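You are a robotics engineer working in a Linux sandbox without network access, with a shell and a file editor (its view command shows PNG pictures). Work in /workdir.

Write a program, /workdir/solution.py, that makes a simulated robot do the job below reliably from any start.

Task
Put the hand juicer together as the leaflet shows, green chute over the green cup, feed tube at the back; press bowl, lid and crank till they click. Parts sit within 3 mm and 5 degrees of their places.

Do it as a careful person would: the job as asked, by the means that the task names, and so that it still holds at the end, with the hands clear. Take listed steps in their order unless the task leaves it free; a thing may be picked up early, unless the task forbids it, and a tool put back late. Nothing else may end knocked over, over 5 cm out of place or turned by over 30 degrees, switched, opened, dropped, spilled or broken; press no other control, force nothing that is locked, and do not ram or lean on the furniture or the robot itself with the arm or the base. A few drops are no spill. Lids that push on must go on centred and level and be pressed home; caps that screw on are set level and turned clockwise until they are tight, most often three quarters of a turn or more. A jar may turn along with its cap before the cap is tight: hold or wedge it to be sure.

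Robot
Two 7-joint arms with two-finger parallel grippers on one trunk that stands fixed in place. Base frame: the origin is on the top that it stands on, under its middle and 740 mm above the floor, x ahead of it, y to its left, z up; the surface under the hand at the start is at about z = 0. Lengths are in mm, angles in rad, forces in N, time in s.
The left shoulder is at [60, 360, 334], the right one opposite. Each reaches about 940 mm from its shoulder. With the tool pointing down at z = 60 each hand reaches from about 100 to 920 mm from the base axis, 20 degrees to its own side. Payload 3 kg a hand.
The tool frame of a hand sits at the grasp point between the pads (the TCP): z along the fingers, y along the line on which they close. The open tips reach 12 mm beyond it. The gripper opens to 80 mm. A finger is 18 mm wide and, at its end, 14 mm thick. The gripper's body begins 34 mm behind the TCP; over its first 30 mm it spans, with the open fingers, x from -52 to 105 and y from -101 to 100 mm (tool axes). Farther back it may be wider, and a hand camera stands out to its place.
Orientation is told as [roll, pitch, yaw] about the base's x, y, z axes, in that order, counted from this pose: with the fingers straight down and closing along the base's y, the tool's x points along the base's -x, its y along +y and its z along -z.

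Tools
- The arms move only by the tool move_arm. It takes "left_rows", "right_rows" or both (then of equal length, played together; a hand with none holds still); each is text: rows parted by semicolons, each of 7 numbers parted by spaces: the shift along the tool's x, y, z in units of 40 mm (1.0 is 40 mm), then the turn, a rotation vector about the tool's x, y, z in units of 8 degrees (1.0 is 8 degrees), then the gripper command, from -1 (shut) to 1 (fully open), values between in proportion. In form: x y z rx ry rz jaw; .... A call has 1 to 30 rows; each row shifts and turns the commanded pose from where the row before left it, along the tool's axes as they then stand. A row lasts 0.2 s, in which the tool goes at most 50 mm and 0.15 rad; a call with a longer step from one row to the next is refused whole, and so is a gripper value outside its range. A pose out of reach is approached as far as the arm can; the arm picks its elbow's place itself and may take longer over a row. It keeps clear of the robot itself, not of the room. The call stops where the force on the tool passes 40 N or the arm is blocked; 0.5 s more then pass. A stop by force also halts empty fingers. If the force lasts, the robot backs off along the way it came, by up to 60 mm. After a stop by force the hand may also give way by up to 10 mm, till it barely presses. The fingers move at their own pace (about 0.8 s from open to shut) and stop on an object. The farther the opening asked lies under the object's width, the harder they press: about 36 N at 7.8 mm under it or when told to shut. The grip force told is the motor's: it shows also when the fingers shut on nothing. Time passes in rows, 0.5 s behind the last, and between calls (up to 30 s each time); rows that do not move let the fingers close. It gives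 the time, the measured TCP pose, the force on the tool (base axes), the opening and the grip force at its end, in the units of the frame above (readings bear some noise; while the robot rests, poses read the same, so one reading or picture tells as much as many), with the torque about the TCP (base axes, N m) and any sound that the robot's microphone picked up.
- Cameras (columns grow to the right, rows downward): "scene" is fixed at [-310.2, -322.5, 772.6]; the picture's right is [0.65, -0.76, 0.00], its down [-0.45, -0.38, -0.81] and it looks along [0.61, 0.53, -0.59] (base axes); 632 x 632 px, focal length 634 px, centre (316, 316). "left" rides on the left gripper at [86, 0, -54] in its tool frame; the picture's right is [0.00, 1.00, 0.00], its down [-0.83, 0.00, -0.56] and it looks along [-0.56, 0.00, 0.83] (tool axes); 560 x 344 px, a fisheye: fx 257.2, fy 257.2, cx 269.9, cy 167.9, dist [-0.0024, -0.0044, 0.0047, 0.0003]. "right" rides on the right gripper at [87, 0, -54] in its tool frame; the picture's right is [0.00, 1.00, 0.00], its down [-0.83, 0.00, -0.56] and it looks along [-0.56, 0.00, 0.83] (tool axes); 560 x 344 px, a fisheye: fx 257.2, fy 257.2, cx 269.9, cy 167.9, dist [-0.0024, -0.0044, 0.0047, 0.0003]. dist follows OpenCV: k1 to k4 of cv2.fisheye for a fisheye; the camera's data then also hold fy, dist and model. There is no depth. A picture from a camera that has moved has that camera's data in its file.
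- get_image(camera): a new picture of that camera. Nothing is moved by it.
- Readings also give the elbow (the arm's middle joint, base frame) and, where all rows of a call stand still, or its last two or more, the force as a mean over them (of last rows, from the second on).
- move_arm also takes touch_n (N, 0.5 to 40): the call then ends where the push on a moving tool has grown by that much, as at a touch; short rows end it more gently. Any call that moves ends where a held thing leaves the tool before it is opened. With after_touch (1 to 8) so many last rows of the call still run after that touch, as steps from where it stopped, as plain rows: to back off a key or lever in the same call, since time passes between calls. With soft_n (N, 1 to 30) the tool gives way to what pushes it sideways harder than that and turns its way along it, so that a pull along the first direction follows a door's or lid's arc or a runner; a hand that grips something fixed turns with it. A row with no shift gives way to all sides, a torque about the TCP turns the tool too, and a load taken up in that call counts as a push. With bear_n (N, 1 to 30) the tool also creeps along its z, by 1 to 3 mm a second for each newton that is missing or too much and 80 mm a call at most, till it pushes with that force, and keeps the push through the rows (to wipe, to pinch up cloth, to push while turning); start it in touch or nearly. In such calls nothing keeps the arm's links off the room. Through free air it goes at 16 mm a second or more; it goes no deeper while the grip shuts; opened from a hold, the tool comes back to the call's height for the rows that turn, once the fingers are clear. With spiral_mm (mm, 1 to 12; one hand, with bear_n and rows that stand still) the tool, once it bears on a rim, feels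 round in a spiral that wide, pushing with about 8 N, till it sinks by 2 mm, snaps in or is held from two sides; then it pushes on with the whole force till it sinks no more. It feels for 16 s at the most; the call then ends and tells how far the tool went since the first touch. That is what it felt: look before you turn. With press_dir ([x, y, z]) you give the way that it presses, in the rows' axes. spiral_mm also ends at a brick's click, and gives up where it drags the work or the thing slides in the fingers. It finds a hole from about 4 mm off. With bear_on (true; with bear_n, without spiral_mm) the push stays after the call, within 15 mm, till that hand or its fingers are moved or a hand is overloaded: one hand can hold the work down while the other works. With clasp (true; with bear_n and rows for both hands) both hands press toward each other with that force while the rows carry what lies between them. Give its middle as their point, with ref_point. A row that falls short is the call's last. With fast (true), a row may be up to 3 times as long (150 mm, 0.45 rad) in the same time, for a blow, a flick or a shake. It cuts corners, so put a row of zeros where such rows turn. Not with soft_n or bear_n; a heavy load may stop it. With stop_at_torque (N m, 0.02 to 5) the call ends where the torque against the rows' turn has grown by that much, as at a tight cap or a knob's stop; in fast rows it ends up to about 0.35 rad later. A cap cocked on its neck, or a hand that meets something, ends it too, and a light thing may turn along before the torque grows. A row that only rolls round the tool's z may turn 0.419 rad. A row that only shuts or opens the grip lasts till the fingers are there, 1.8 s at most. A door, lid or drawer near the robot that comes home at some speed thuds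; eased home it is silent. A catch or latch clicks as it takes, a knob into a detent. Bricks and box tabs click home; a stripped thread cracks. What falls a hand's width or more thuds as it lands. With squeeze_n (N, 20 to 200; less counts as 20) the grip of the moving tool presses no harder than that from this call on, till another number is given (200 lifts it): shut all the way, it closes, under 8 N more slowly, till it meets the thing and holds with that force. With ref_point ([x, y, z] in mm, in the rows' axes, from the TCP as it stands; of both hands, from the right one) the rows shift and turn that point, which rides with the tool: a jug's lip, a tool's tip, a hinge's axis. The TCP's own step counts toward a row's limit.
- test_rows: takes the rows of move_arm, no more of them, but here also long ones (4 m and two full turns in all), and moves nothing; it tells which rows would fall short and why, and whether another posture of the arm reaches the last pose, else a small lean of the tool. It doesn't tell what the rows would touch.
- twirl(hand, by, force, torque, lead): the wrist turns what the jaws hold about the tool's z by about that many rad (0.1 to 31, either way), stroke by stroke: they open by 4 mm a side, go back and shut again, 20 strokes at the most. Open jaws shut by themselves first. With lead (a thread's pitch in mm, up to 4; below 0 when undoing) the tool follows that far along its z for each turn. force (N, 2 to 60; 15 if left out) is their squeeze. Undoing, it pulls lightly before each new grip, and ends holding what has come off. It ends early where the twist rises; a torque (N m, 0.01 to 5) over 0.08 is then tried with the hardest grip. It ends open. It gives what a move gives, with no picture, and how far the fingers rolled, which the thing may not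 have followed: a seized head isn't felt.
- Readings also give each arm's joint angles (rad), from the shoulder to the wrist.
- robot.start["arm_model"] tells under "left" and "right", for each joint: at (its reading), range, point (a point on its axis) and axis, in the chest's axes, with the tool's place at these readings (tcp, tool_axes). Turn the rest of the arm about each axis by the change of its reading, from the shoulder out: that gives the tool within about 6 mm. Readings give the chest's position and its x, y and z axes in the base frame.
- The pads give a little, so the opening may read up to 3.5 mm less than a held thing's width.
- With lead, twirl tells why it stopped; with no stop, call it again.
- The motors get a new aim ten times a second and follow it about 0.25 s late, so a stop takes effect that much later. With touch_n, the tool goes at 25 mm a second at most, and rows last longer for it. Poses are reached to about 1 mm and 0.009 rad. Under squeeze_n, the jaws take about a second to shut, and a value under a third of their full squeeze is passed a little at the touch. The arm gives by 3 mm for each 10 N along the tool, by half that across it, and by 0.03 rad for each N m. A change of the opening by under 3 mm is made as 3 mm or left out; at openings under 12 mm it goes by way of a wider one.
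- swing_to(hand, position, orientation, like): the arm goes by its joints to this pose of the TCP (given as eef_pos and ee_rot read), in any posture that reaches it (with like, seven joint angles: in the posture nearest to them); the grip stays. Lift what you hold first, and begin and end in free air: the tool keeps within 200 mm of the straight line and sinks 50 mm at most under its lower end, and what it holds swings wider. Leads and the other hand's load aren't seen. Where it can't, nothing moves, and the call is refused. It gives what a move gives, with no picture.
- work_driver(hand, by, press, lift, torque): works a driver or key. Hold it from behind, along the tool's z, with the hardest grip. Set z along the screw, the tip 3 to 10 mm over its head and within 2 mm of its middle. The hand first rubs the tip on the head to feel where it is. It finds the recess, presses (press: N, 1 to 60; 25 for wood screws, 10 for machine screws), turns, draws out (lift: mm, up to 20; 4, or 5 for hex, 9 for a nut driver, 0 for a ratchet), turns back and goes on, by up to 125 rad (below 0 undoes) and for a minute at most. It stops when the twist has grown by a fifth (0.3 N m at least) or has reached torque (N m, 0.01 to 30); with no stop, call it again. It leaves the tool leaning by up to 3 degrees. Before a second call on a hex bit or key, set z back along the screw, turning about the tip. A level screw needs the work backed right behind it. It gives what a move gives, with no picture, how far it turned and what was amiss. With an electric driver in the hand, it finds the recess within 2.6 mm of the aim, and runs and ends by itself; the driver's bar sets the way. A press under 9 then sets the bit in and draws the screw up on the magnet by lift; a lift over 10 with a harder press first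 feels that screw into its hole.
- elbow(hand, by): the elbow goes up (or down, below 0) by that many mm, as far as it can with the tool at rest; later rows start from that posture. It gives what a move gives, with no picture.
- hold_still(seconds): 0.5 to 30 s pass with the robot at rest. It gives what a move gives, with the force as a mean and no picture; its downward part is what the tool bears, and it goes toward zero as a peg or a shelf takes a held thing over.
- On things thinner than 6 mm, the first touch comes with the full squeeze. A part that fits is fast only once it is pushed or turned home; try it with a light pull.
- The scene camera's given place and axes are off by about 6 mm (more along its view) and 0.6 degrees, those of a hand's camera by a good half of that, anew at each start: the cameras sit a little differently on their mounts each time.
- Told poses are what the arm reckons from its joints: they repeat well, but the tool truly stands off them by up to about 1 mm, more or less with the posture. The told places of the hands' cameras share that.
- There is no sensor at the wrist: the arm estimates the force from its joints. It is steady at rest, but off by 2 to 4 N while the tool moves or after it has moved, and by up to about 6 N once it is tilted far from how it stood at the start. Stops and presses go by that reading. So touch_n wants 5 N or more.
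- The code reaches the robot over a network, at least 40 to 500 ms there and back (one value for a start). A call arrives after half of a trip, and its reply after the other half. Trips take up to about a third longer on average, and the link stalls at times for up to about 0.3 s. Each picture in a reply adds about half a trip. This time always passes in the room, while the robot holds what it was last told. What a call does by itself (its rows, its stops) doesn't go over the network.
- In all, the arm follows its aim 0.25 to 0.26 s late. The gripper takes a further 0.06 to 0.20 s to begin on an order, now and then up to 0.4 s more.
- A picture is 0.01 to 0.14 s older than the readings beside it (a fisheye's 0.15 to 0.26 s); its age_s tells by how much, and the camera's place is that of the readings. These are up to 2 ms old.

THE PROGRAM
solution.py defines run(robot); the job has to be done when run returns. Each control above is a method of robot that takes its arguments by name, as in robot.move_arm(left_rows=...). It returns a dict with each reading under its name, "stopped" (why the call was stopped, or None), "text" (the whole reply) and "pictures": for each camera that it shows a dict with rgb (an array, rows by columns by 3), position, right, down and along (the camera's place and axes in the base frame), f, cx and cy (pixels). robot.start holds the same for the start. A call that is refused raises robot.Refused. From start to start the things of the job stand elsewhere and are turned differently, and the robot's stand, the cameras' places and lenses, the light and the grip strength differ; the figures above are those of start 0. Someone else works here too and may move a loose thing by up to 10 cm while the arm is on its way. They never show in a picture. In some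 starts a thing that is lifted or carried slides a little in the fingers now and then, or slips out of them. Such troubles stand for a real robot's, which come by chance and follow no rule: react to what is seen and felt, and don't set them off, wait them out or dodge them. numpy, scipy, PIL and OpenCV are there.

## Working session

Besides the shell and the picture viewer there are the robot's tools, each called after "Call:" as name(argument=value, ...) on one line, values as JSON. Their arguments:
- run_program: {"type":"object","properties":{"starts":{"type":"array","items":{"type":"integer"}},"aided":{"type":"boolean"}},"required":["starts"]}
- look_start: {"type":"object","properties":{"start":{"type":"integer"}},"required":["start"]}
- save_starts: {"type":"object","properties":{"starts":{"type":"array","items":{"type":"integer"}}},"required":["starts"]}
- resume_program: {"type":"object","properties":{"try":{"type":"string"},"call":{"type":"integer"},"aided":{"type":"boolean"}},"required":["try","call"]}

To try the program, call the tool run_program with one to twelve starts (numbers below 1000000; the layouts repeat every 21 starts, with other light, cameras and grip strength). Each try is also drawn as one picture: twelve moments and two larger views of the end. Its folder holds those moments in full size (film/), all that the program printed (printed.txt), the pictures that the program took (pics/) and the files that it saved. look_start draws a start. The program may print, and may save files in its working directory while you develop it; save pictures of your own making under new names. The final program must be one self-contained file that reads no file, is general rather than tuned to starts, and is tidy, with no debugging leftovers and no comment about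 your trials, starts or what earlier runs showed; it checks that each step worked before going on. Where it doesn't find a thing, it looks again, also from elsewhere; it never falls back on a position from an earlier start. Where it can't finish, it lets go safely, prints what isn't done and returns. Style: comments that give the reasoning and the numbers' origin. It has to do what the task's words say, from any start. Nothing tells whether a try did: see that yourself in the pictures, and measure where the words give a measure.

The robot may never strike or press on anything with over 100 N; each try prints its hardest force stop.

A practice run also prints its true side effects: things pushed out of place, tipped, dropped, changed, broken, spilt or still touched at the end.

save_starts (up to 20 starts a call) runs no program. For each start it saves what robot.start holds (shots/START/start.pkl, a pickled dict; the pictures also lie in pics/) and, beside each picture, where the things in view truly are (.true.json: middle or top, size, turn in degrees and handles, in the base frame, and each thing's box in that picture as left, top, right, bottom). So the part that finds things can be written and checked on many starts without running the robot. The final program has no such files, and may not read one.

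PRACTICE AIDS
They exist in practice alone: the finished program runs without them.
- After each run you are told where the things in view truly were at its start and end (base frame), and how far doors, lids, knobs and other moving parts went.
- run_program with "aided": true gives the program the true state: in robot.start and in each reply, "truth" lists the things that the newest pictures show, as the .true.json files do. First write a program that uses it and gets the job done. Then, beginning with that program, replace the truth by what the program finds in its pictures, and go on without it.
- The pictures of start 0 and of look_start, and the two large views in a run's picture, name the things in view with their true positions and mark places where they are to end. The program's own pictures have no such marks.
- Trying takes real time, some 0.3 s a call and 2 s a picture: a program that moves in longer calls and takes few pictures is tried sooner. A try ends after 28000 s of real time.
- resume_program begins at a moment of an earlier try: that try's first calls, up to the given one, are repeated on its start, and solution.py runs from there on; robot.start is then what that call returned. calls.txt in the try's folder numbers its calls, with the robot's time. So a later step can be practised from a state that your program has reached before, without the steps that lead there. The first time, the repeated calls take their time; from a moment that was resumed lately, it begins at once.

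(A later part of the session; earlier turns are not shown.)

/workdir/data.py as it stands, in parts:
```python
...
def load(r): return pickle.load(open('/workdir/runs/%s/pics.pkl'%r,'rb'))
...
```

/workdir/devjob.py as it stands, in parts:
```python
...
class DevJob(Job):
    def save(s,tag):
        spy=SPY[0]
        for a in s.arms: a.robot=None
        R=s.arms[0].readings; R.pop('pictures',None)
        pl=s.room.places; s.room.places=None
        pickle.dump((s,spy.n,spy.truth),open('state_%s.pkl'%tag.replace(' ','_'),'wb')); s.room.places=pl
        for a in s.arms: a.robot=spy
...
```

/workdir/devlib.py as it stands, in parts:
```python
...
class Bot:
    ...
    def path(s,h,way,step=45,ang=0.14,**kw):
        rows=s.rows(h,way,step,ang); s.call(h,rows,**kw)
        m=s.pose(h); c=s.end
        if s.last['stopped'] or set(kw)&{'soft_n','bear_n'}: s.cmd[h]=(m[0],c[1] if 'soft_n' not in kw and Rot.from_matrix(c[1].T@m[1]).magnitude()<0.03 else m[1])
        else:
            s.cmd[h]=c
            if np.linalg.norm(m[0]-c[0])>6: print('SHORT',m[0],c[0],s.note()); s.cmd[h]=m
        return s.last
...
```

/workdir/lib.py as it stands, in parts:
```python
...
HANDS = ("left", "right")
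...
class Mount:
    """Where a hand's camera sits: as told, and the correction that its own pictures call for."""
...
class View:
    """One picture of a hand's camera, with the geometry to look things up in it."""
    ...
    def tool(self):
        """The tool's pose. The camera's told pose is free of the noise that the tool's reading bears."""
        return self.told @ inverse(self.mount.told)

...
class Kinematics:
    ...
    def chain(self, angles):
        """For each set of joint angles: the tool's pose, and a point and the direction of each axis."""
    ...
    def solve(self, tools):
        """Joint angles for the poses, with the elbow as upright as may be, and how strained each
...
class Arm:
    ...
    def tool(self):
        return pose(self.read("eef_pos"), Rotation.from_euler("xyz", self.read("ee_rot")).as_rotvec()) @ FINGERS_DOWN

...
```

```bash
cd /workdir; cut -c1-210 runs/015_start5/log.txt
```

```text
    fit calibrate [''] score 0.91 seen 94 step -1.1 -0.8 -2.0 / -0.0 -0.1 -0.1
    fit calibrate [''] score 0.95 seen 94 step -3.2 -4.5 5.6 / 0.0 -0.1 0.0
  found stand 351 78 1 err 0.3 0.2 0.7 y-0.3
  found clear cup 362 -99 -0 err 1.3 0.1 -0.5
  found green cup 454 -196 1 err 1.7 -1.3 0.7
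  found sieve 169 39 -0 err 0.5 0.4 -0.2
  found ring 492 167 18 err 1.0 -0.4 -0.1
  found bowl 508 391 1 err -0.9 -0.9 1.4 y-0.4
  found cage 200 303 2 err 0.6 -0.6 1.7
  found strainer 226 150 0 err 0.6 -0.3 -0.0
  found auger 254 55 0 err 0.9 0.6 -0.6
  found washer 484 92 19 err 0.6 -0.1 1.2
  found lid 348 326 2 err 0.3 -0.7 1.6 y1.1
  found pusher 177 -52 -0 err 0.5 -0.1 0.7
  found crank 476 24 13 err 1.4 1.8 5.8 y1.6
== clear cup call 53 t72 real 98
  plan clear cup right grip 0 cost 1.3 lean 0.00 0.00 to 350 164 13
    sight find clear cup [16] merit 0.45 score 0.58 at 362.1 -97.7 -0.1 step -0.2 1.1 0.2 err 1.1 1.3 -0.2
    sight find clear cup [16] merit 0.45 score 0.58 at 362.2 -97.9 -0.0 step -1.9 0.1 -0.0 err 1.2 1.1 -0.1
    sight find clear cup [16] merit 0.15 score 0.18 at 363.3 -80.0 0.1 step -0.7 2.0 0.1 err 2.3 19.0 -0.0
    sight take clear cup [16] merit 0.45 score 0.58 at 362.1 -97.7 -0.1 step -0.2 1.1 0.2 err 1.1 1.3 -0.2
      #60 t112 r {'touch_n': 6.0} pos 362.6 -98.3 86.8 F 0.2 1.3 0.7 w 70.0   []
    sight take clear cup [16, 17] merit 0.47 score 0.57 at 362.0 -97.8 0.3 step -0.2 -0.1 0.4 err 1.0 1.2 0.2
      #64 t116 r {'touch_n': 6.0} pos 361.7 -98.8 46.4 F 0.5 -1.1 -1.0 w 70.0   []
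      #65 t118 r {'squeeze_n': 20} pos 361.7 -98.8 46.4 F 0.8 -1.8 -0.6 w 53.2   []
    fit in_hand [18] score 0.26 seen 248 step -0.8 0.2 -0.5 / -0.0 -0.8 -0.0
    fit in_hand [18] score 0.64 seen 253 step 0.3 -0.1 4.9 / 1.3 -0.2 0.0
    held err 0.2 2.1 0.6 stand err 0.3 0.2 0.7 y-0.3
    fit locate_juicer [18] score 0.63 seen 486 step -0.2 -0.1 -0.2 / 0.4 -0.1 -0.3
      #70 t126 r {'touch_n': 6.0} pos 350.3 163.2 63.7 F 0.9 -1.3 -0.4 w 52.9 stopped in row 1 (right hand): the force on the tool changed by as much as was asked; the commanded pose now lies on the row's line,
    fit locate_juicer [19] score 0.72 seen 531 step -0.1 0.2 -0.3 / 0.0 -0.0 -0.0
    fit check [19] score 0.52 seen 154 step 0.2 -0.7 -0.4 / 0.3 -0.1 -0.0
    TRUE miss 2.0 0.5 0.1  stand err 0.4 0.5 0.2 y-0.5
== green cup call 74 t129 real 143
  plan green cup right grip 0 cost 1.2 lean 0.00 0.01 to 352 -7 12
    sight find green cup [20] merit 0.40 score 0.86 at 453.9 -194.2 -0.4 step 0.1 2.0 -1.2 err 1.9 0.8 -0.5
    sight find green cup [20] merit 0.40 score 0.86 at 453.9 -194.0 -0.7 step 1.8 -0.0 -0.7 err 1.9 1.0 -0.8
    sight take green cup [20] merit 0.40 score 0.86 at 453.9 -194.2 -0.4 step 0.1 2.1 -1.2 err 1.9 0.8 -0.5
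      #81 t139 r {'touch_n': 6.0} pos 453.0 -194.2 86.7 F 1.5 -1.2 0.6 w 69.9   []
    sight take green cup [20, 21] merit 0.42 score 0.85 at 453.9 -193.9 -0.3 step -0.1 0.2 0.1 err 1.9 1.1 -0.4
      #85 t144 r {'touch_n': 6.0} pos 453.4 -194.6 46.6 F 0.0 0.2 0.3 w 69.9   []
      #86 t146 r {'squeeze_n': 20} pos 453.3 -194.6 46.6 F -0.2 0.1 0.3 w 52.4   []
    fit in_hand [22] score 0.75 seen 242 step -0.4 -0.1 -0.7 / -0.3 0.1 0.0
    fit in_hand [22] score 0.75 seen 243 step -0.4 -0.2 -0.8 / -0.4 0.1 0.0
    held err 0.4 1.7 0.0 stand err 0.4 0.5 0.2 y-0.5
    fit locate_juicer [22] score 0.64 seen 330 step -1.2 0.3 -0.7 / 0.0 0.3 -0.1
      #91 t153 r {'touch_n': 6.0} pos 352.3 -7.7 58.7 F -1.4 -0.3 -0.6 w 52.0 stopped in row 1 (right hand): the force on the tool changed by as much as was asked; the commanded pose now lies on the row's line,
    fit locate_juicer [23] score 0.59 seen 471 step 0.2 0.7 0.6 / -0.0 -0.0 0.1
    fit check [23] score 0.83 seen 158 step 0.4 0.8 -0.3 / 0.2 0.1 -0.0
    TRUE miss 0.0 -0.5 0.1  stand err 1.3 1.5 0.1 y-0.6
== sieve call 95 t156 real 169
  plan sieve right grip 0 cost 1.5 lean 0.00 0.01 to 351 165 54
    sight find sieve [24] merit 0.56 score 0.79 at 168.2 39.7 -0.4 step -0.3 0.3 -0.4 err 0.2 0.7 -0.6
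    sight find sieve [24] merit 0.56 score 0.79 at 168.2 39.7 -0.4 step 0.2 1.7 -0.4 err 0.2 0.7 -0.5
    sight find sieve [24] merit 0.14 score 0.21 at 169.6 51.6 -0.2 step -2.4 -2.4 -0.2 err 1.6 12.6 -0.4
    sight find sieve [24] merit 0.12 score 0.18 at 168.8 20.9 -0.0 step 0.8 -1.1 -0.0 err 0.8 -18.1 -0.2
    sight find sieve [24] merit 0.11 score 0.15 at 187.5 40.2 0.1 step 3.5 -1.8 0.1 err 19.5 1.2 -0.1
    sight take sieve [24] merit 0.56 score 0.79 at 168.2 39.7 -0.4 step -0.3 0.3 -0.4 err 0.2 0.7 -0.6
      #102 t166 r {'touch_n': 6.0} pos 168.2 39.8 61.0 F 0.7 -1.1 0.5 w 73.1   []
    sight take sieve [24, 25] merit 0.59 score 0.76 at 168.2 39.6 -0.1 step -0.1 -0.1 0.3 err 0.2 0.6 -0.3
      #106 t171 r {'touch_n': 6.0} pos 168.4 39.8 21.5 F 0.6 0.7 -1.0 w 73.1   []
      #107 t172 r {'squeeze_n': 20} pos 168.3 39.6 21.4 F 0.8 0.7 -1.1 w 55.4   []
    fit in_hand [26] score 0.75 seen 178 step -0.4 -0.1 -0.3 / 0.2 -0.3 -0.0
    fit in_hand [26] score 0.76 seen 178 step -0.5 -0.2 -0.1 / 0.5 -0.5 -0.0
    held err 0.8 1.3 -0.4 stand err 1.3 1.5 0.1 y-0.6
    fit locate_juicer [26] score 0.59 seen 624 step 2.0 -1.6 0.3 / -0.4 -0.4 -0.0
      #112 t180 r {'touch_n': 6.0} pos 349.8 163.7 75.4 F 0.6 -1.6 0.7 w 55.4 stopped in row 1 (right hand): the force on the tool changed by as much as was asked; the commanded pose now lies on the row's line,
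    fit locate_juicer [27] score 0.68 seen 535 step 0.1 0.2 -0.1 / -0.0 -0.1 0.0
    fit check [27] score 0.72 seen 161 step 0.5 0.1 -1.0 / 0.3 -0.5 0.0
    TRUE miss 1.0 0.5 0.2  stand err -0.0 -0.6 0.2 y-0.5
== ring call 116 t183 real 198
  plan ring right grip 0 cost 1.7 lean 0.00 0.00 to 351 78 82
    sight find ring [28] merit 0.29 score 0.82 at 491.2 166.9 17.8 step -0.8 0.3 -0.2 err 0.2 -0.1 -0.3
    sight find ring [28] merit 0.29 score 0.82 at 491.2 166.9 17.8 step -0.8 0.9 -0.2 err 0.2 -0.1 -0.3
    sight find ring [28] merit 0.30 score 0.76 at 492.6 167.6 15.0 step -7.4 -2.4 15.0 err 1.6 0.6 -3.1
    sight take ring [28] merit 0.29 score 0.82 at 491.2 166.9 17.8 step -0.8 0.3 -0.1 err 0.2 -0.1 -0.3
      #123 t192 r {'touch_n': 6.0} pos 491.7 167.0 67.9 F 0.2 0.4 0.5 w 63.4   []
    sight take ring [28, 29] merit 0.24 score 0.75 at 491.1 166.9 18.5 step -0.1 0.0 0.7 err 0.1 -0.1 0.4
      #127 t197 r {'touch_n': 6.0} pos 491.7 166.5 28.2 F 0.9 -0.3 -1.0 w 63.4   []
      #128 t198 r {'squeeze_n': 20} pos 491.9 166.8 28.5 F 0.8 0.1 -0.9 w 47.1   []
    fit in_hand [30] score 0.72 seen 146 step -0.7 -0.1 -0.2 / 0.2 0.1 -0.0
    fit in_hand [30] score 0.73 seen 146 step -1.0 -0.1 -0.0 / 0.4 -0.1 -0.0
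    held err 0.8 0.7 0.3 stand err -0.0 -0.6 0.2 y-0.5
    fit locate_juicer [30] score 0.61 seen 557 step -0.9 0.4 0.0 / 0.2 0.3 0.2
      #133 t207 r {'touch_n': 6.0} pos 351.0 78.6 94.2 F 2.0 1.4 -0.7 w 47.1 stopped in row 1 (right hand): the force on the tool changed by as much as was asked; the commanded pose now lies on the row's line, 
    fit locate_juicer [31] score 0.66 seen 677 step -0.2 0.4 -0.1 / 0.0 0.0 -0.1
    fit check [31] score 0.86 seen 111 step 0.2 -0.2 0.2 / -0.2 0.2 -0.0
    TRUE miss 0.0 0.0 0.1  stand err 0.8 0.5 0.2 y-0.4
== bowl call 137 t210 real 236
  plan bowl left grip 0 cost 1.9 lean 0.00 0.00 to 351 78 86
    sight find bowl [32] merit 0.55 score 0.72 at 509.3 391.4 -0.4 step 1.4 0.4 -1.6 err 0.7 -0.6 -0.3 y-0.1
    sight find bowl [32] merit 0.55 score 0.73 at 509.4 391.3 -0.6 step -0.0 -0.1 -0.6 err 0.7 -0.7 -0.4 y-0.1
    sight find bowl [32] merit 0.12 score 0.20 at 540.8 386.5 0.2 step 0.6 -3.4 0.2 err 32.2 -5.5 0.4 y1.0
    sight find bowl [32] merit 0.55 score 0.73 at 509.4 391.3 -0.6 step -5.9 1.6 -0.6 err 0.8 -0.7 -0.5 y-0.0
    sight take bowl [32] merit 0.55 score 0.73 at 509.3 391.4 -0.4 step 1.4 0.4 -1.7 err 0.7 -0.6 -0.3 y-0.1
      #145 t229 l {'touch_n': 6.0} pos 515.2 431.2 81.2 F 0.1 -0.6 0.2 w 19.7   []
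    sight take bowl [32, 33] merit 0.56 score 0.70 at 509.6 391.4 -0.4 step 0.3 0.0 0.0 err 0.9 -0.6 -0.3 y-0.1
      #149 t234 l {'touch_n': 6.0} pos 516.1 432.0 40.2 F 0.0 0.3 -0.8 w 19.7   []
      #150 t235 l {'squeeze_n': 200} pos 516.0 432.2 40.4 F 0.1 0.6 -0.7 w 3.6   []
    fit in_hand [34] score 0.59 seen 404 step 0.5 0.5 -0.7 / -0.3 0.2 -0.1
    fit in_hand [34] score 0.59 seen 404 step 0.5 0.5 -0.8 / -0.3 0.2 -0.2
    held err 1.2 -2.3 -0.5 y0.2 stand err 0.8 0.5 0.2 y-0.4
    fit locate_juicer [34] score 0.63 seen 710 step 2.9 0.8 0.3 / 0.1 0.0 0.3
      #156 t248 l {'touch_n': 6.0} pos 351.8 37.3 127.8 F -1.3 1.3 0.2 w 3.6 stopped in row 1 (left hand): the force on the tool changed by as much as was asked; the commanded pose now lies on the row's line, a
    fit locate_juicer [35] score 0.67 seen 589 step -0.1 -0.0 -0.5 / -0.2 0.0 -0.1
    fit check [35] score 0.66 seen 424 step 0.1 0.4 0.8 / 0.3 0.0 -0.2
    TRUE miss -0.1 -0.0 0.9 y-0.0 stand err 1.5 -2.4 0.0 y-0.2
  plan bowl left grip press cost 2.1 lean 0.01 0.01 to 353 75 87
      #164 t262 l {'touch_n': 26} pos 351.9 76.8 144.5 F -1.1 0.4 0.4 w 71.7 stopped in row 15 (left hand): the force on the tool changed by as much as was asked; the commanded pose now lies on the row's line, 
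== cage call 165 t262 real 305
      #168 test: right hand would fall short: row 5, 6, 7 (row 5: the arm would meet the other arm; short by 22.0 mm and 0.052 rad; no clear posture reaches the last pose from here; it does with the tool turned
      #169 test: right hand would fall short: row 6, 7 (row 6: the arm would meet the other arm; short by 35.0 mm and 0.122 rad; no clear posture reaches the last pose from here; it does with the tool turned by
      #170 test: right hand would fall short: row 5, 6 (row 5: the arm would meet the other arm; short by 46.0 mm and 0.105 rad; no clear posture reaches the last pose from here; it does with the tool turned by
      #171 test: right hand would fall short: row 6, 7 (row 6: the arm would meet the other arm; short by 46.0 mm and 0.14 rad; no clear posture reaches the last pose from here; it does with the tool turned by 
  plan cage right grip 0 cost 2.4 lean 0.30 0.30 to 352 75 90
    sight find cage [36] merit 0.47 score 0.73 at 199.4 304.6 -0.4 step -0.2 1.2 -2.0 err 0.4 0.6 -0.4
    sight find cage [36] merit 0.47 score 0.74 at 199.3 304.7 -0.6 step -0.8 2.7 -0.6 err 0.3 0.7 -0.6
    sight take cage [36] merit 0.47 score 0.73 at 199.4 304.6 -0.4 step -0.2 1.2 -2.0 err 0.4 0.6 -0.4
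      #178 t288 r {'touch_n': 6.0} pos 229.4 323.2 96.8 F -0.2 -1.3 -0.8 w 19.0   []
    sight take cage [36, 37] merit 0.44 score 0.68 at 199.2 304.8 -0.4 step -0.3 0.2 -0.0 err 0.2 0.8 -0.4
      #182 t293 r {'touch_n': 6.0} pos 229.4 323.6 56.7 F 1.9 -1.5 1.2 w 19.0   []
      #183 t294 r {'squeeze_n': 200} pos 229.5 323.5 56.7 F 1.8 -1.3 1.0 w 3.9   []
    fit in_hand [38] score 0.56 seen 444 step -2.6 -0.5 0.5 / -0.2 0.1 0.3
    fit in_hand [38] score 0.56 seen 443 step -2.9 -0.6 0.7 / -0.4 0.1 0.0
    held err -0.5 1.8 -0.3 stand err 1.5 -2.4 0.0 y-0.2
    fit locate_juicer [38] score 0.57 seen 541 step -4.0 -2.7 -1.3 / -0.1 -0.2 0.2
      #188 t304 r {'touch_n': 6.0} pos 326.1 104.2 147.1 F 1.6 0.9 0.5 w 3.9 stopped in row 2 (right hand): the force on the tool changed by as much as was asked; the commanded pose now lies on the row's line, 
    fit locate_juicer [39] score 0.60 seen 425 step 0.0 0.1 0.4 / 0.1 0.0 -0.2
    fit check [39] score 0.73 seen 360 step -0.1 0.3 0.2 / 0.1 -0.4 0.0
    TRUE miss 1.0 -1.0 0.0  stand err -1.1 1.5 -0.8 y-0.2
== strainer call 192 t307 real 356
  plan strainer right grip 0 cost 1.6 lean 0.00 0.00 to 350 80 89
    sight find strainer [40] merit 0.55 score 0.74 at 224.3 149.7 -0.2 step -1.2 -0.0 -0.6 err -0.7 -0.3 -0.6
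    sight find strainer [40] merit 0.55 score 0.74 at 224.3 149.7 -0.3 step 0.4 -0.2 -0.3 err -0.7 -0.3 -0.7
    sight find strainer [40] merit 0.14 score 0.23 at 237.4 147.3 -0.4 step -2.6 1.3 -0.4 err 12.4 -2.7 -0.8
    sight find strainer [40] merit 0.10 score 0.18 at 212.1 146.0 0.8 step 4.1 0.1 0.8 err -12.9 -4.0 0.4
    sight find strainer [40] merit 0.11 score 0.20 at 241.5 158.2 -0.1 step 1.5 -3.7 -0.1 err 16.5 8.2 -0.5
    sight take strainer [40] merit 0.55 score 0.74 at 224.3 149.7 -0.2 step -1.3 0.0 -0.6 err -0.7 -0.3 -0.6
      #200 t323 r {'touch_n': 6.0} pos 224.7 149.2 105.8 F 2.5 -0.4 -0.5 w 74.0   []
    sight take strainer [40, 41] merit 0.61 score 0.76 at 224.0 149.7 0.3 step -0.2 0.0 0.5 err -1.0 -0.3 -0.1
      #204 t328 r {'touch_n': 6.0} pos 225.7 149.7 66.0 F 1.9 0.3 -0.4 w 74.0   []
      #205 t330 r {'squeeze_n': 20} pos 225.7 149.7 65.9 F 1.9 0.5 -0.2 w 57.6   []
    fit in_hand [42] score 0.68 seen 312 step -0.9 -0.2 -0.4 / 0.1 0.1 -0.0
    fit in_hand [42] score 0.68 seen 312 step -0.9 -0.2 -0.4 / 0.1 0.1 -0.0
    held err 0.6 1.0 0.3 stand err -1.1 1.5 -0.8 y-0.2
    fit locate_juicer [42] score 0.64 seen 692 step 1.6 1.8 0.4 / 0.1 -0.2 -0.1
      #210 t339 r {'touch_n': 6.0} pos 351.2 79.5 156.1 F 1.4 -0.6 0.1 w 57.6 stopped in row 1 (right hand): the force on the tool changed by as much as was asked; the commanded pose now lies on the row's line,
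    fit locate_juicer [43] score 0.67 seen 646 step 0.1 0.4 0.5 / 0.1 -0.0 0.1
    fit check [43] score 0.73 seen 236 step 0.3 -0.4 0.9 / 0.5 0.2 -0.0
    TRUE miss 0.0 0.0 0.4  stand err 1.1 -0.1 0.1 y-0.2
== auger call 214 t342 real 390
  plan auger right grip 0 cost 1.1 lean 0.00 0.01 to 351 78 98
    sight find auger [44] merit 0.38 score 0.67 at 252.6 54.1 0.0 step -1.3 -0.4 -0.1 err -0.4 0.1 -0.7
    sight find auger [44] merit 0.38 score 0.66 at 252.6 54.2 -0.0 step 0.6 0.2 -0.0 err -0.4 0.2 -0.8
    sight find auger [44] merit 0.16 score 0.26 at 262.4 63.5 -0.3 step -1.6 -2.5 -0.3 err 9.4 9.5 -1.0
    sight take auger [44] merit 0.38 score 0.67 at 252.6 54.1 0.1 step -1.3 -0.5 -0.1 err -0.4 0.1 -0.7
      #221 t353 r {'touch_n': 6.0} pos 253.1 54.7 127.9 F 0.4 -0.4 -0.1 w 23.6   []
    sight take auger [44, 45] merit 0.38 score 0.64 at 252.6 54.3 0.3 step -0.0 0.2 0.2 err -0.4 0.3 -0.5
      #225 t358 r {'touch_n': 6.0} pos 251.9 54.4 88.3 F -0.2 -0.3 -1.4 w 23.6   []
      #226 t360 r {'squeeze_n': 200} pos 251.8 54.4 88.1 F 0.2 -0.5 -1.2 w 7.7   []
    fit in_hand [46] score 0.64 seen 130 step -0.7 -0.2 -0.5 / 0.3 0.6 0.0
    fit in_hand [46] score 0.65 seen 129 step -3.7 -0.3 1.0 / 0.4 2.3 -0.0
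    held err 0.6 1.8 0.6 stand err 1.1 -0.1 0.1 y-0.2
    fit locate_juicer [46] score 0.63 seen 1018 step -2.4 -0.8 -0.6 / -0.1 0.3 -0.0
      #231 t371 r {'touch_n': 6.0} pos 351.9 78.7 186.1 F 1.5 -0.9 -0.1 w 7.7 stopped in row 2 (right hand): the force on the tool changed by as much as was asked; the commanded pose now lies on the row's line,
    fit locate_juicer [47] score 0.65 seen 1086 step 0.1 0.0 -0.4 / 0.0 0.1 -0.0
    fit check [47] score 0.75 seen 94 step 1.0 0.7 -1.5 / -0.4 0.4 -0.0
    TRUE miss -0.0 -1.0 0.8  stand err 0.3 2.2 -0.9 y-0.3
== washer call 235 t374 real 420
  plan washer right grip 0 cost 1.8 lean 0.00 0.00 to 351 80 147
    sight find washer [48] merit 0.57 score 0.72 at 482.2 92.9 17.4 step -1.4 0.9 -1.6 err -0.8 0.9 -0.4
    sight find washer [48] merit 0.57 score 0.72 at 481.7 93.1 18.2 step 1.7 -0.9 0.2 err -1.3 1.1 0.4
    sight find washer [48] merit 0.36 score 0.47 at 488.1 89.7 5.1 step -3.9 -0.3 5.1 err 5.1 -2.3 -12.8
    sight find washer [48] merit 0.18 score 0.36 at 589.4 158.5 1.1 step 1.4 0.5 1.1 err 106.4 66.5 -16.7
    sight find washer [48] merit 0.15 score 0.26 at 576.3 160.8 18.9 step 0.2 2.8 0.9 err 93.3 68.8 1.0
    sight take washer [48] merit 0.57 score 0.72 at 482.0 93.0 17.7 step -1.6 1.0 -1.3 err -1.0 1.0 -0.1
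      #243 t393 r {'touch_n': 6.0} pos 482.8 92.8 67.9 F 2.5 1.5 -1.0 w 43.5   []
    sight take washer [48, 49] merit 0.63 score 0.74 at 481.9 93.0 18.4 step -0.1 0.0 0.6 err -1.1 1.0 0.5
      #247 t397 r {'touch_n': 6.0} pos 485.1 95.5 35.3 F 1.7 -0.2 0.0 w 43.5   []
  !! the hand met something on its way to the washer
  no plan
  !! there is no way to take the crank
  no plan
  !! there is no way to take the crank
  no plan
  !! there is no way to take the crank
  no plan
  !! there is no way to take the crank
  no plan
  !! there is no way to take the crank
  !! the washer isn't in its place
end t433 real 526
```

```bash
cd /workdir; grep -n -A0 -E "^(24[3-8]|16[34]) " runs/015_start5/calls.txt | cut -c1-600; head -c 600 runs/015_start5/calls.txt; ls runs/015_start5 | head -30 | tr '\n' ' '; ls runs/015_start5/film; du -sh runs/015_start5; df -h /workdir | tail -1
```

```text
163:163 257.7 s move_arm
164:164 261.5 s move_arm
--
243:243 392.6 s move_arm
244:244 393.5 s move_arm
245:245 393.7 s get_image
246:246 394.9 s move_arm
247:247 397.2 s move_arm
248:248 432.8 s move_arm
1 1.3 s move_arm
2 3.0 s move_arm
3 5.9 s move_arm
4 9.6 s move_arm
5 10.5 s move_arm
6 10.7 s get_image
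7 11.9 s move_arm
8 12.9 s move_arm
9 13.1 s get_image
10 16.7 s move_arm
11 17.6 s move_arm
12 17.8 s get_image
13 19.8 s move_arm
14 20.8 s move_arm
15 21.0 s get_image
16 25.2 s move_arm
17 26.1 s move_arm
18 26.3 s get_image
19 27.5 s move_arm
20 28.4 s move_arm
21 28.7 s get_image
22 32.1 s move_arm
23 33.0 s move_arm
24 33.2 s get_image
25 35.2 s move_arm
26 36.2 s move_arm
27 36.4 s get_image
28 43.4 s move_arm
29 47.9 s move_arm
30 50.6 s move_arm
31 51.6 s move_arm
32 51.8 s get_imcalls.txt film film.png log.txt pics printed.txt solution.py state_auger.pkl state_bowl.pkl state_cage.pkl state_clear_cup.pkl state_green_cup.pkl state_ring.pkl state_sieve.pkl state_strainer.pkl state_washer.pkl v000.pkl v001.pkl v002.pkl v003.pkl v004.pkl v005.pkl v006.pkl v007.pkl v008.pkl v009.pkl v010.pkl v011.pkl v012.pkl v013.pkl 00_0s.png
01_18s.png
02_43s.png
03_69s.png
04_116s.png
05_139s.png
06_166s.png
07_199s.png
08_242s.png
09_304s.png
10_358s.png
11_433s.png
78M	runs/015_start5
/dev/vda        252G  2.2G   79G   3% /
```

View /workdir/runs/015_start5/film.png

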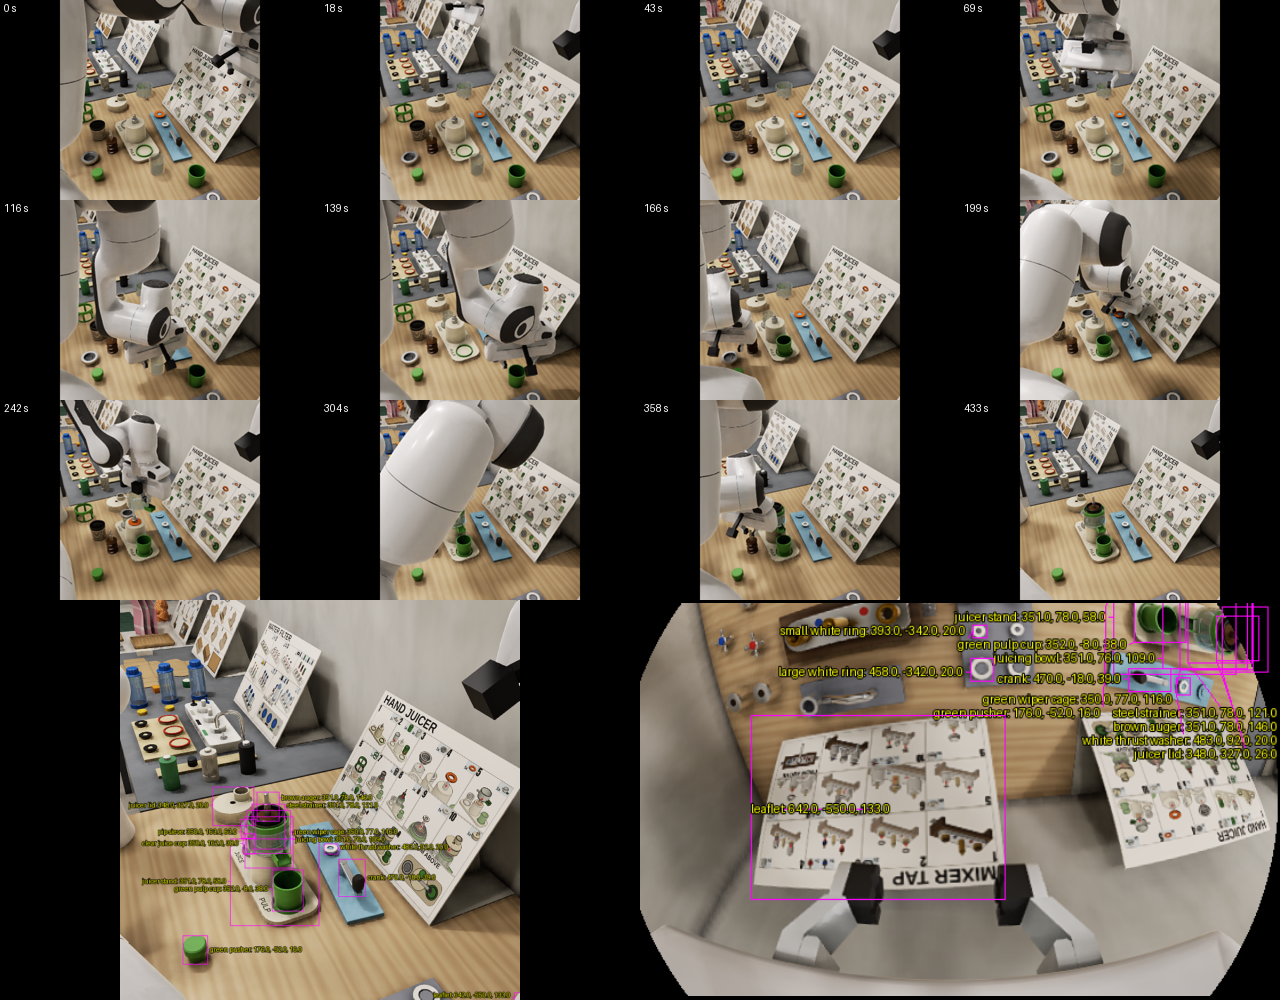

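```bash
cd /workdir; cat > solution.py <<'E'
import sys; sys.path.insert(0,'/workdir')
from lib import *
def run(robot):
    print(robot.start['text'][:900])
    for c in ('scene','right'): robot.get_image(camera=c)
    print(list(robot.start.keys()))
E
python3 - <<'E'
import sys; sys.path.insert(0,'/workdir')
from lib import *
import pickle
d=pickle.load(open('/workdir/runs/015_start5/v049.pkl','rb')); m=Mount(); m.fix=d['fix']; m.told=d['told']
v=View(d['picture'],m,d['width']); print(v.tool.round(2))
E
```

```text
[[-8.7000e-01  5.0000e-01  1.0000e-02  4.8186e+02]
 [ 5.0000e-01  8.7000e-01  1.0000e-02  9.3290e+01]
 [-0.0000e+00  1.0000e-02 -1.0000e+00  6.8320e+01]
 [ 0.0000e+00  0.0000e+00  0.0000e+00  1.0000e+00]]
```

Call:
resume_program(try="015_start5", call=247, aided=true)

```text
start 5: the program ran to its end; ended at 398 s after 2 calls; force stops 0; side effects: jc auger is still touched; picture: runs/016_start5/film.png
truly, at the start (base frame, mm): juicer stand middle [351.0, 78.0, 58.0], turned -89.0 degrees; clear juice cup middle [361.0, -99.0, 26.0], turned -80.0 degrees; green pulp cup middle [452.0, -195.0, 26.0], turned -135.0 degrees; pip sieve middle [168.0, 39.0, 9.0], turned -98.0 degrees; orange sealing ring middle [491.0, 167.0, 20.0], turned -97.0 degrees; green wiper cage middle [199.0, 304.0, 26.0], turned 136.0 degrees; steel strainer middle [225.0, 150.0, 31.0], turned 167.0 degrees; brown auger middle [253.0, 54.0, 48.0], turned 156.0 degrees; white thrust washer middle [483.0, 92.0, 20.0], turned -97.0 degrees; green pusher middle [176.0, -52.0, 16.0], turned -105.0 degrees; juicing bowl middle [509.0, 394.0, 23.0], turned 80.0 degrees; juicer lid middle [348.0, 327.0, 26.0], turned -68.0 degrees; crank middle [470.0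, -18.0, 39.0], turned -97.0 degrees; leaflet middle [647.0, 57.0, 133.0], turned -89.0 degrees; large white ring middle [458.0, -278.0, 20.0], turned -90.0 degrees; blue draining board middle [478.0, 53.0, 14.0], turned -97.0 degrees
truly, at the end (base frame, mm): juicer stand middle [351.0, 78.0, 58.0], turned -89.0 degrees; clear juice cup middle [350.0, 162.0, 38.0], turned -50.0 degrees; green pulp cup middle [352.0, -8.0, 38.0], turned -87.0 degrees; pip sieve middle [350.0, 163.0, 63.0], turned -97.0 degrees; orange sealing ring middle [351.0, 78.0, 84.0], turned -36.0 degrees; green wiper cage middle [350.0, 77.0, 116.0], turned -124.0 degrees; steel strainer middle [351.0, 78.0, 121.0], turned -103.0 degrees; brown auger middle [350.0, 79.0, 146.0], turned -82.0 degrees; white thrust washer middle [483.0, 92.0, 20.0], turned -97.0 degrees; green pusher middle [176.0, -52.0, 16.0], turned -105.0 degrees; juicing bowl middle [351.0, 76.0, 109.0], turned -89.0 degrees; juicer lid middle [348.0, 327.0, 26.0], turned -68.0 degrees; crank middle [470.0, -18.0, 39.0], turned -97.0 degrees; blue draining board middle [478.0, 53.0, 14.0], turned -97.0 degrees; leaflet middle [647.0, 57.0, 133.0], turned -89.0 degrees; large white ring middle [458.0, -278.0, 20.0], turned -90.0 degrees
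clock: 397.2
left_eef_pos: [-85.4, 786.6, 458.7]
left_ee_rot: [0.0, 0.0, 1.899]
left_ft_force: [0.9, 1.0, -0.5]
left_moment: [-0.01, 0.04, -0.09]
left_width: 71.7
left_grasp_force: 0.0
left_joint angles: [-1.059, -0.471, -0.682, 2.103, -0.293, 1.422, 0.258]
left_elbow: [-28.2, 310.0, 645.1]
right_eef_pos: [485.0, 95.5, 35.3]
right_ee_rot: [0.007, 0.005, -0.522]
right_ft_force: [1.7, -0.2, 0.0]
right_moment: [0.05, 0.11, 0.05]
right_width: 43.5
right_grasp_force: 0.0
right_joint angles: [0.789, 0.684, 0.03, 1.911, -0.024, 0.541, 1.354]
right_elbow: [244.1, -171.0, 526.9]
right joints allow a turn about the tool's z of: [1.222, -5.585]
the right forearm leant on something, up to 32 N
chest position: [-0.2, -0.0, 333.9]
chest axes: [[1.0, 0.0, 0.0004], [0.0, 1.0, 0.0001], [-0.0004, -0.0001, 1.0]]
hardest press of base, trunk or arm so far: 32 N
['stopped', 'text', 'clock', 'left_eef_pos', 'left_ee_rot', 'left_ft_force', 'left_moment', 'left_width', 'left_grasp_force', 'left_joint angles', 'left_elbow', 'right_eef_pos', 'right_ee_rot', 'right_ft_force', 'right_moment', 'right_width', 'right_grasp_force', 'right_joint angles', 'right_elbow', "right joints allow a turn about the tool's z of", 'the right forearm leant on something, up to 32 N', 'chest position', 'chest axes', 'hardest press of base, trunk or arm so far', 'truth', 'pictures', 'arm_model']
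```

```bash
cd /workdir; ls runs/016_start5/pics | tail -5; python3 -c "
from PIL import Image
import glob
f=sorted(glob.glob('runs/016_start5/pics/*scene*.png'))[-1]
Image.open(f).resize((948,948)).save('tmp/o.png')"
```

```text
282_scene.json
282_scene.png
283_right.json
283_right.png
```

View /workdir/tmp/o.png

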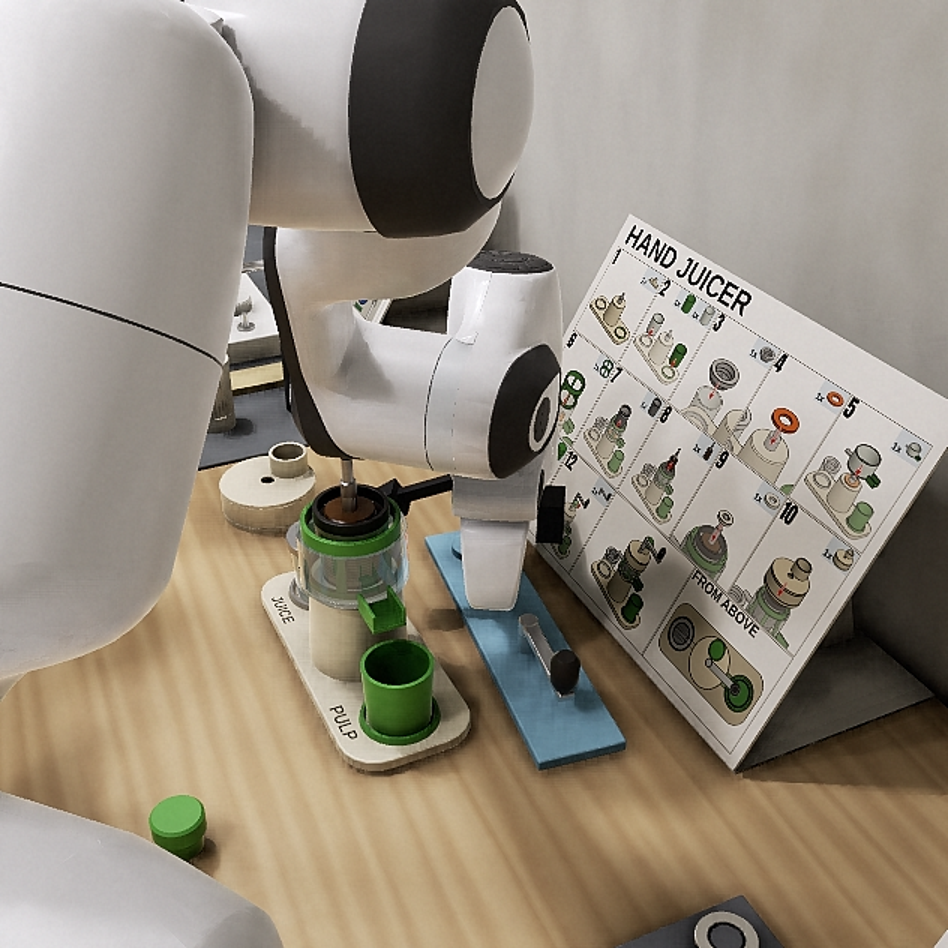

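```bash
cd /workdir; python3 - <<'E'
from lib import *
import pickle,json,glob
np.set_printoptions(suppress=True,precision=2,linewidth=150)
st=pickle.load(open('shots/0/start.pkl','rb')); 
for h in HANDS:
    a=Arm(None,h,st); k=a.kinematics
    q=np.array([[0.789, 0.684, 0.03, 1.911, -0.024, 0.541, 1.354]])
    T,P,A=k.chain(q); print(h); print(np.hstack([P[0],A[0],k.low[:,None],k.high[:,None]])); print(T[0][:3,3])
    print(k.solve(T))
E
```

```text
left
[[ 59.9  360.1  334.     0.     0.    -1.    -2.86   2.86]
 [ 59.9  360.1  334.     0.71   0.7    0.    -1.73   1.73]
 [200.56 218.39 578.97  -0.45   0.45  -0.78  -2.86   2.86]
 [243.87 171.29 526.88   0.73   0.69  -0.02   0.1    3.04]
 [425.84 -28.51 241.89  -0.35   0.39   0.85  -2.86   2.86]
 [425.84 -28.51 241.89   0.74   0.67  -0.01  -0.58   3.12]
 [485.06 -94.56 135.41   0.     0.01   1.    -3.65   2.08]]
[485.03 -95.53  35.42]
(array([[0.82, 0.68, 0.  , 1.91, 0.01, 0.54, 1.33]]), array([0.01]))
right
[[  59.9  -359.9   334.      0.      0.      1.     -2.86    2.86]
 [  59.9  -359.9   334.     -0.71    0.7     0.     -1.73    1.73]
 [ 200.68 -218.21  578.97    0.45    0.45    0.78   -2.86    2.86]
 [ 243.9  -171.1   526.84   -0.73    0.69    0.02    0.1     3.04]
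 [ 425.83   28.71  241.74    0.35    0.39   -0.85   -2.86    2.86]
 [ 425.83   28.71  241.74   -0.74    0.67    0.01   -0.58    3.12]
 [ 484.95   94.69  135.22   -0.      0.01   -1.     -3.65    2.08]]
[484.81  95.55  35.23]
(array([[0.82, 0.68, 0.  , 1.91, 0.01, 0.54, 1.33]]), array([0.01]))
```

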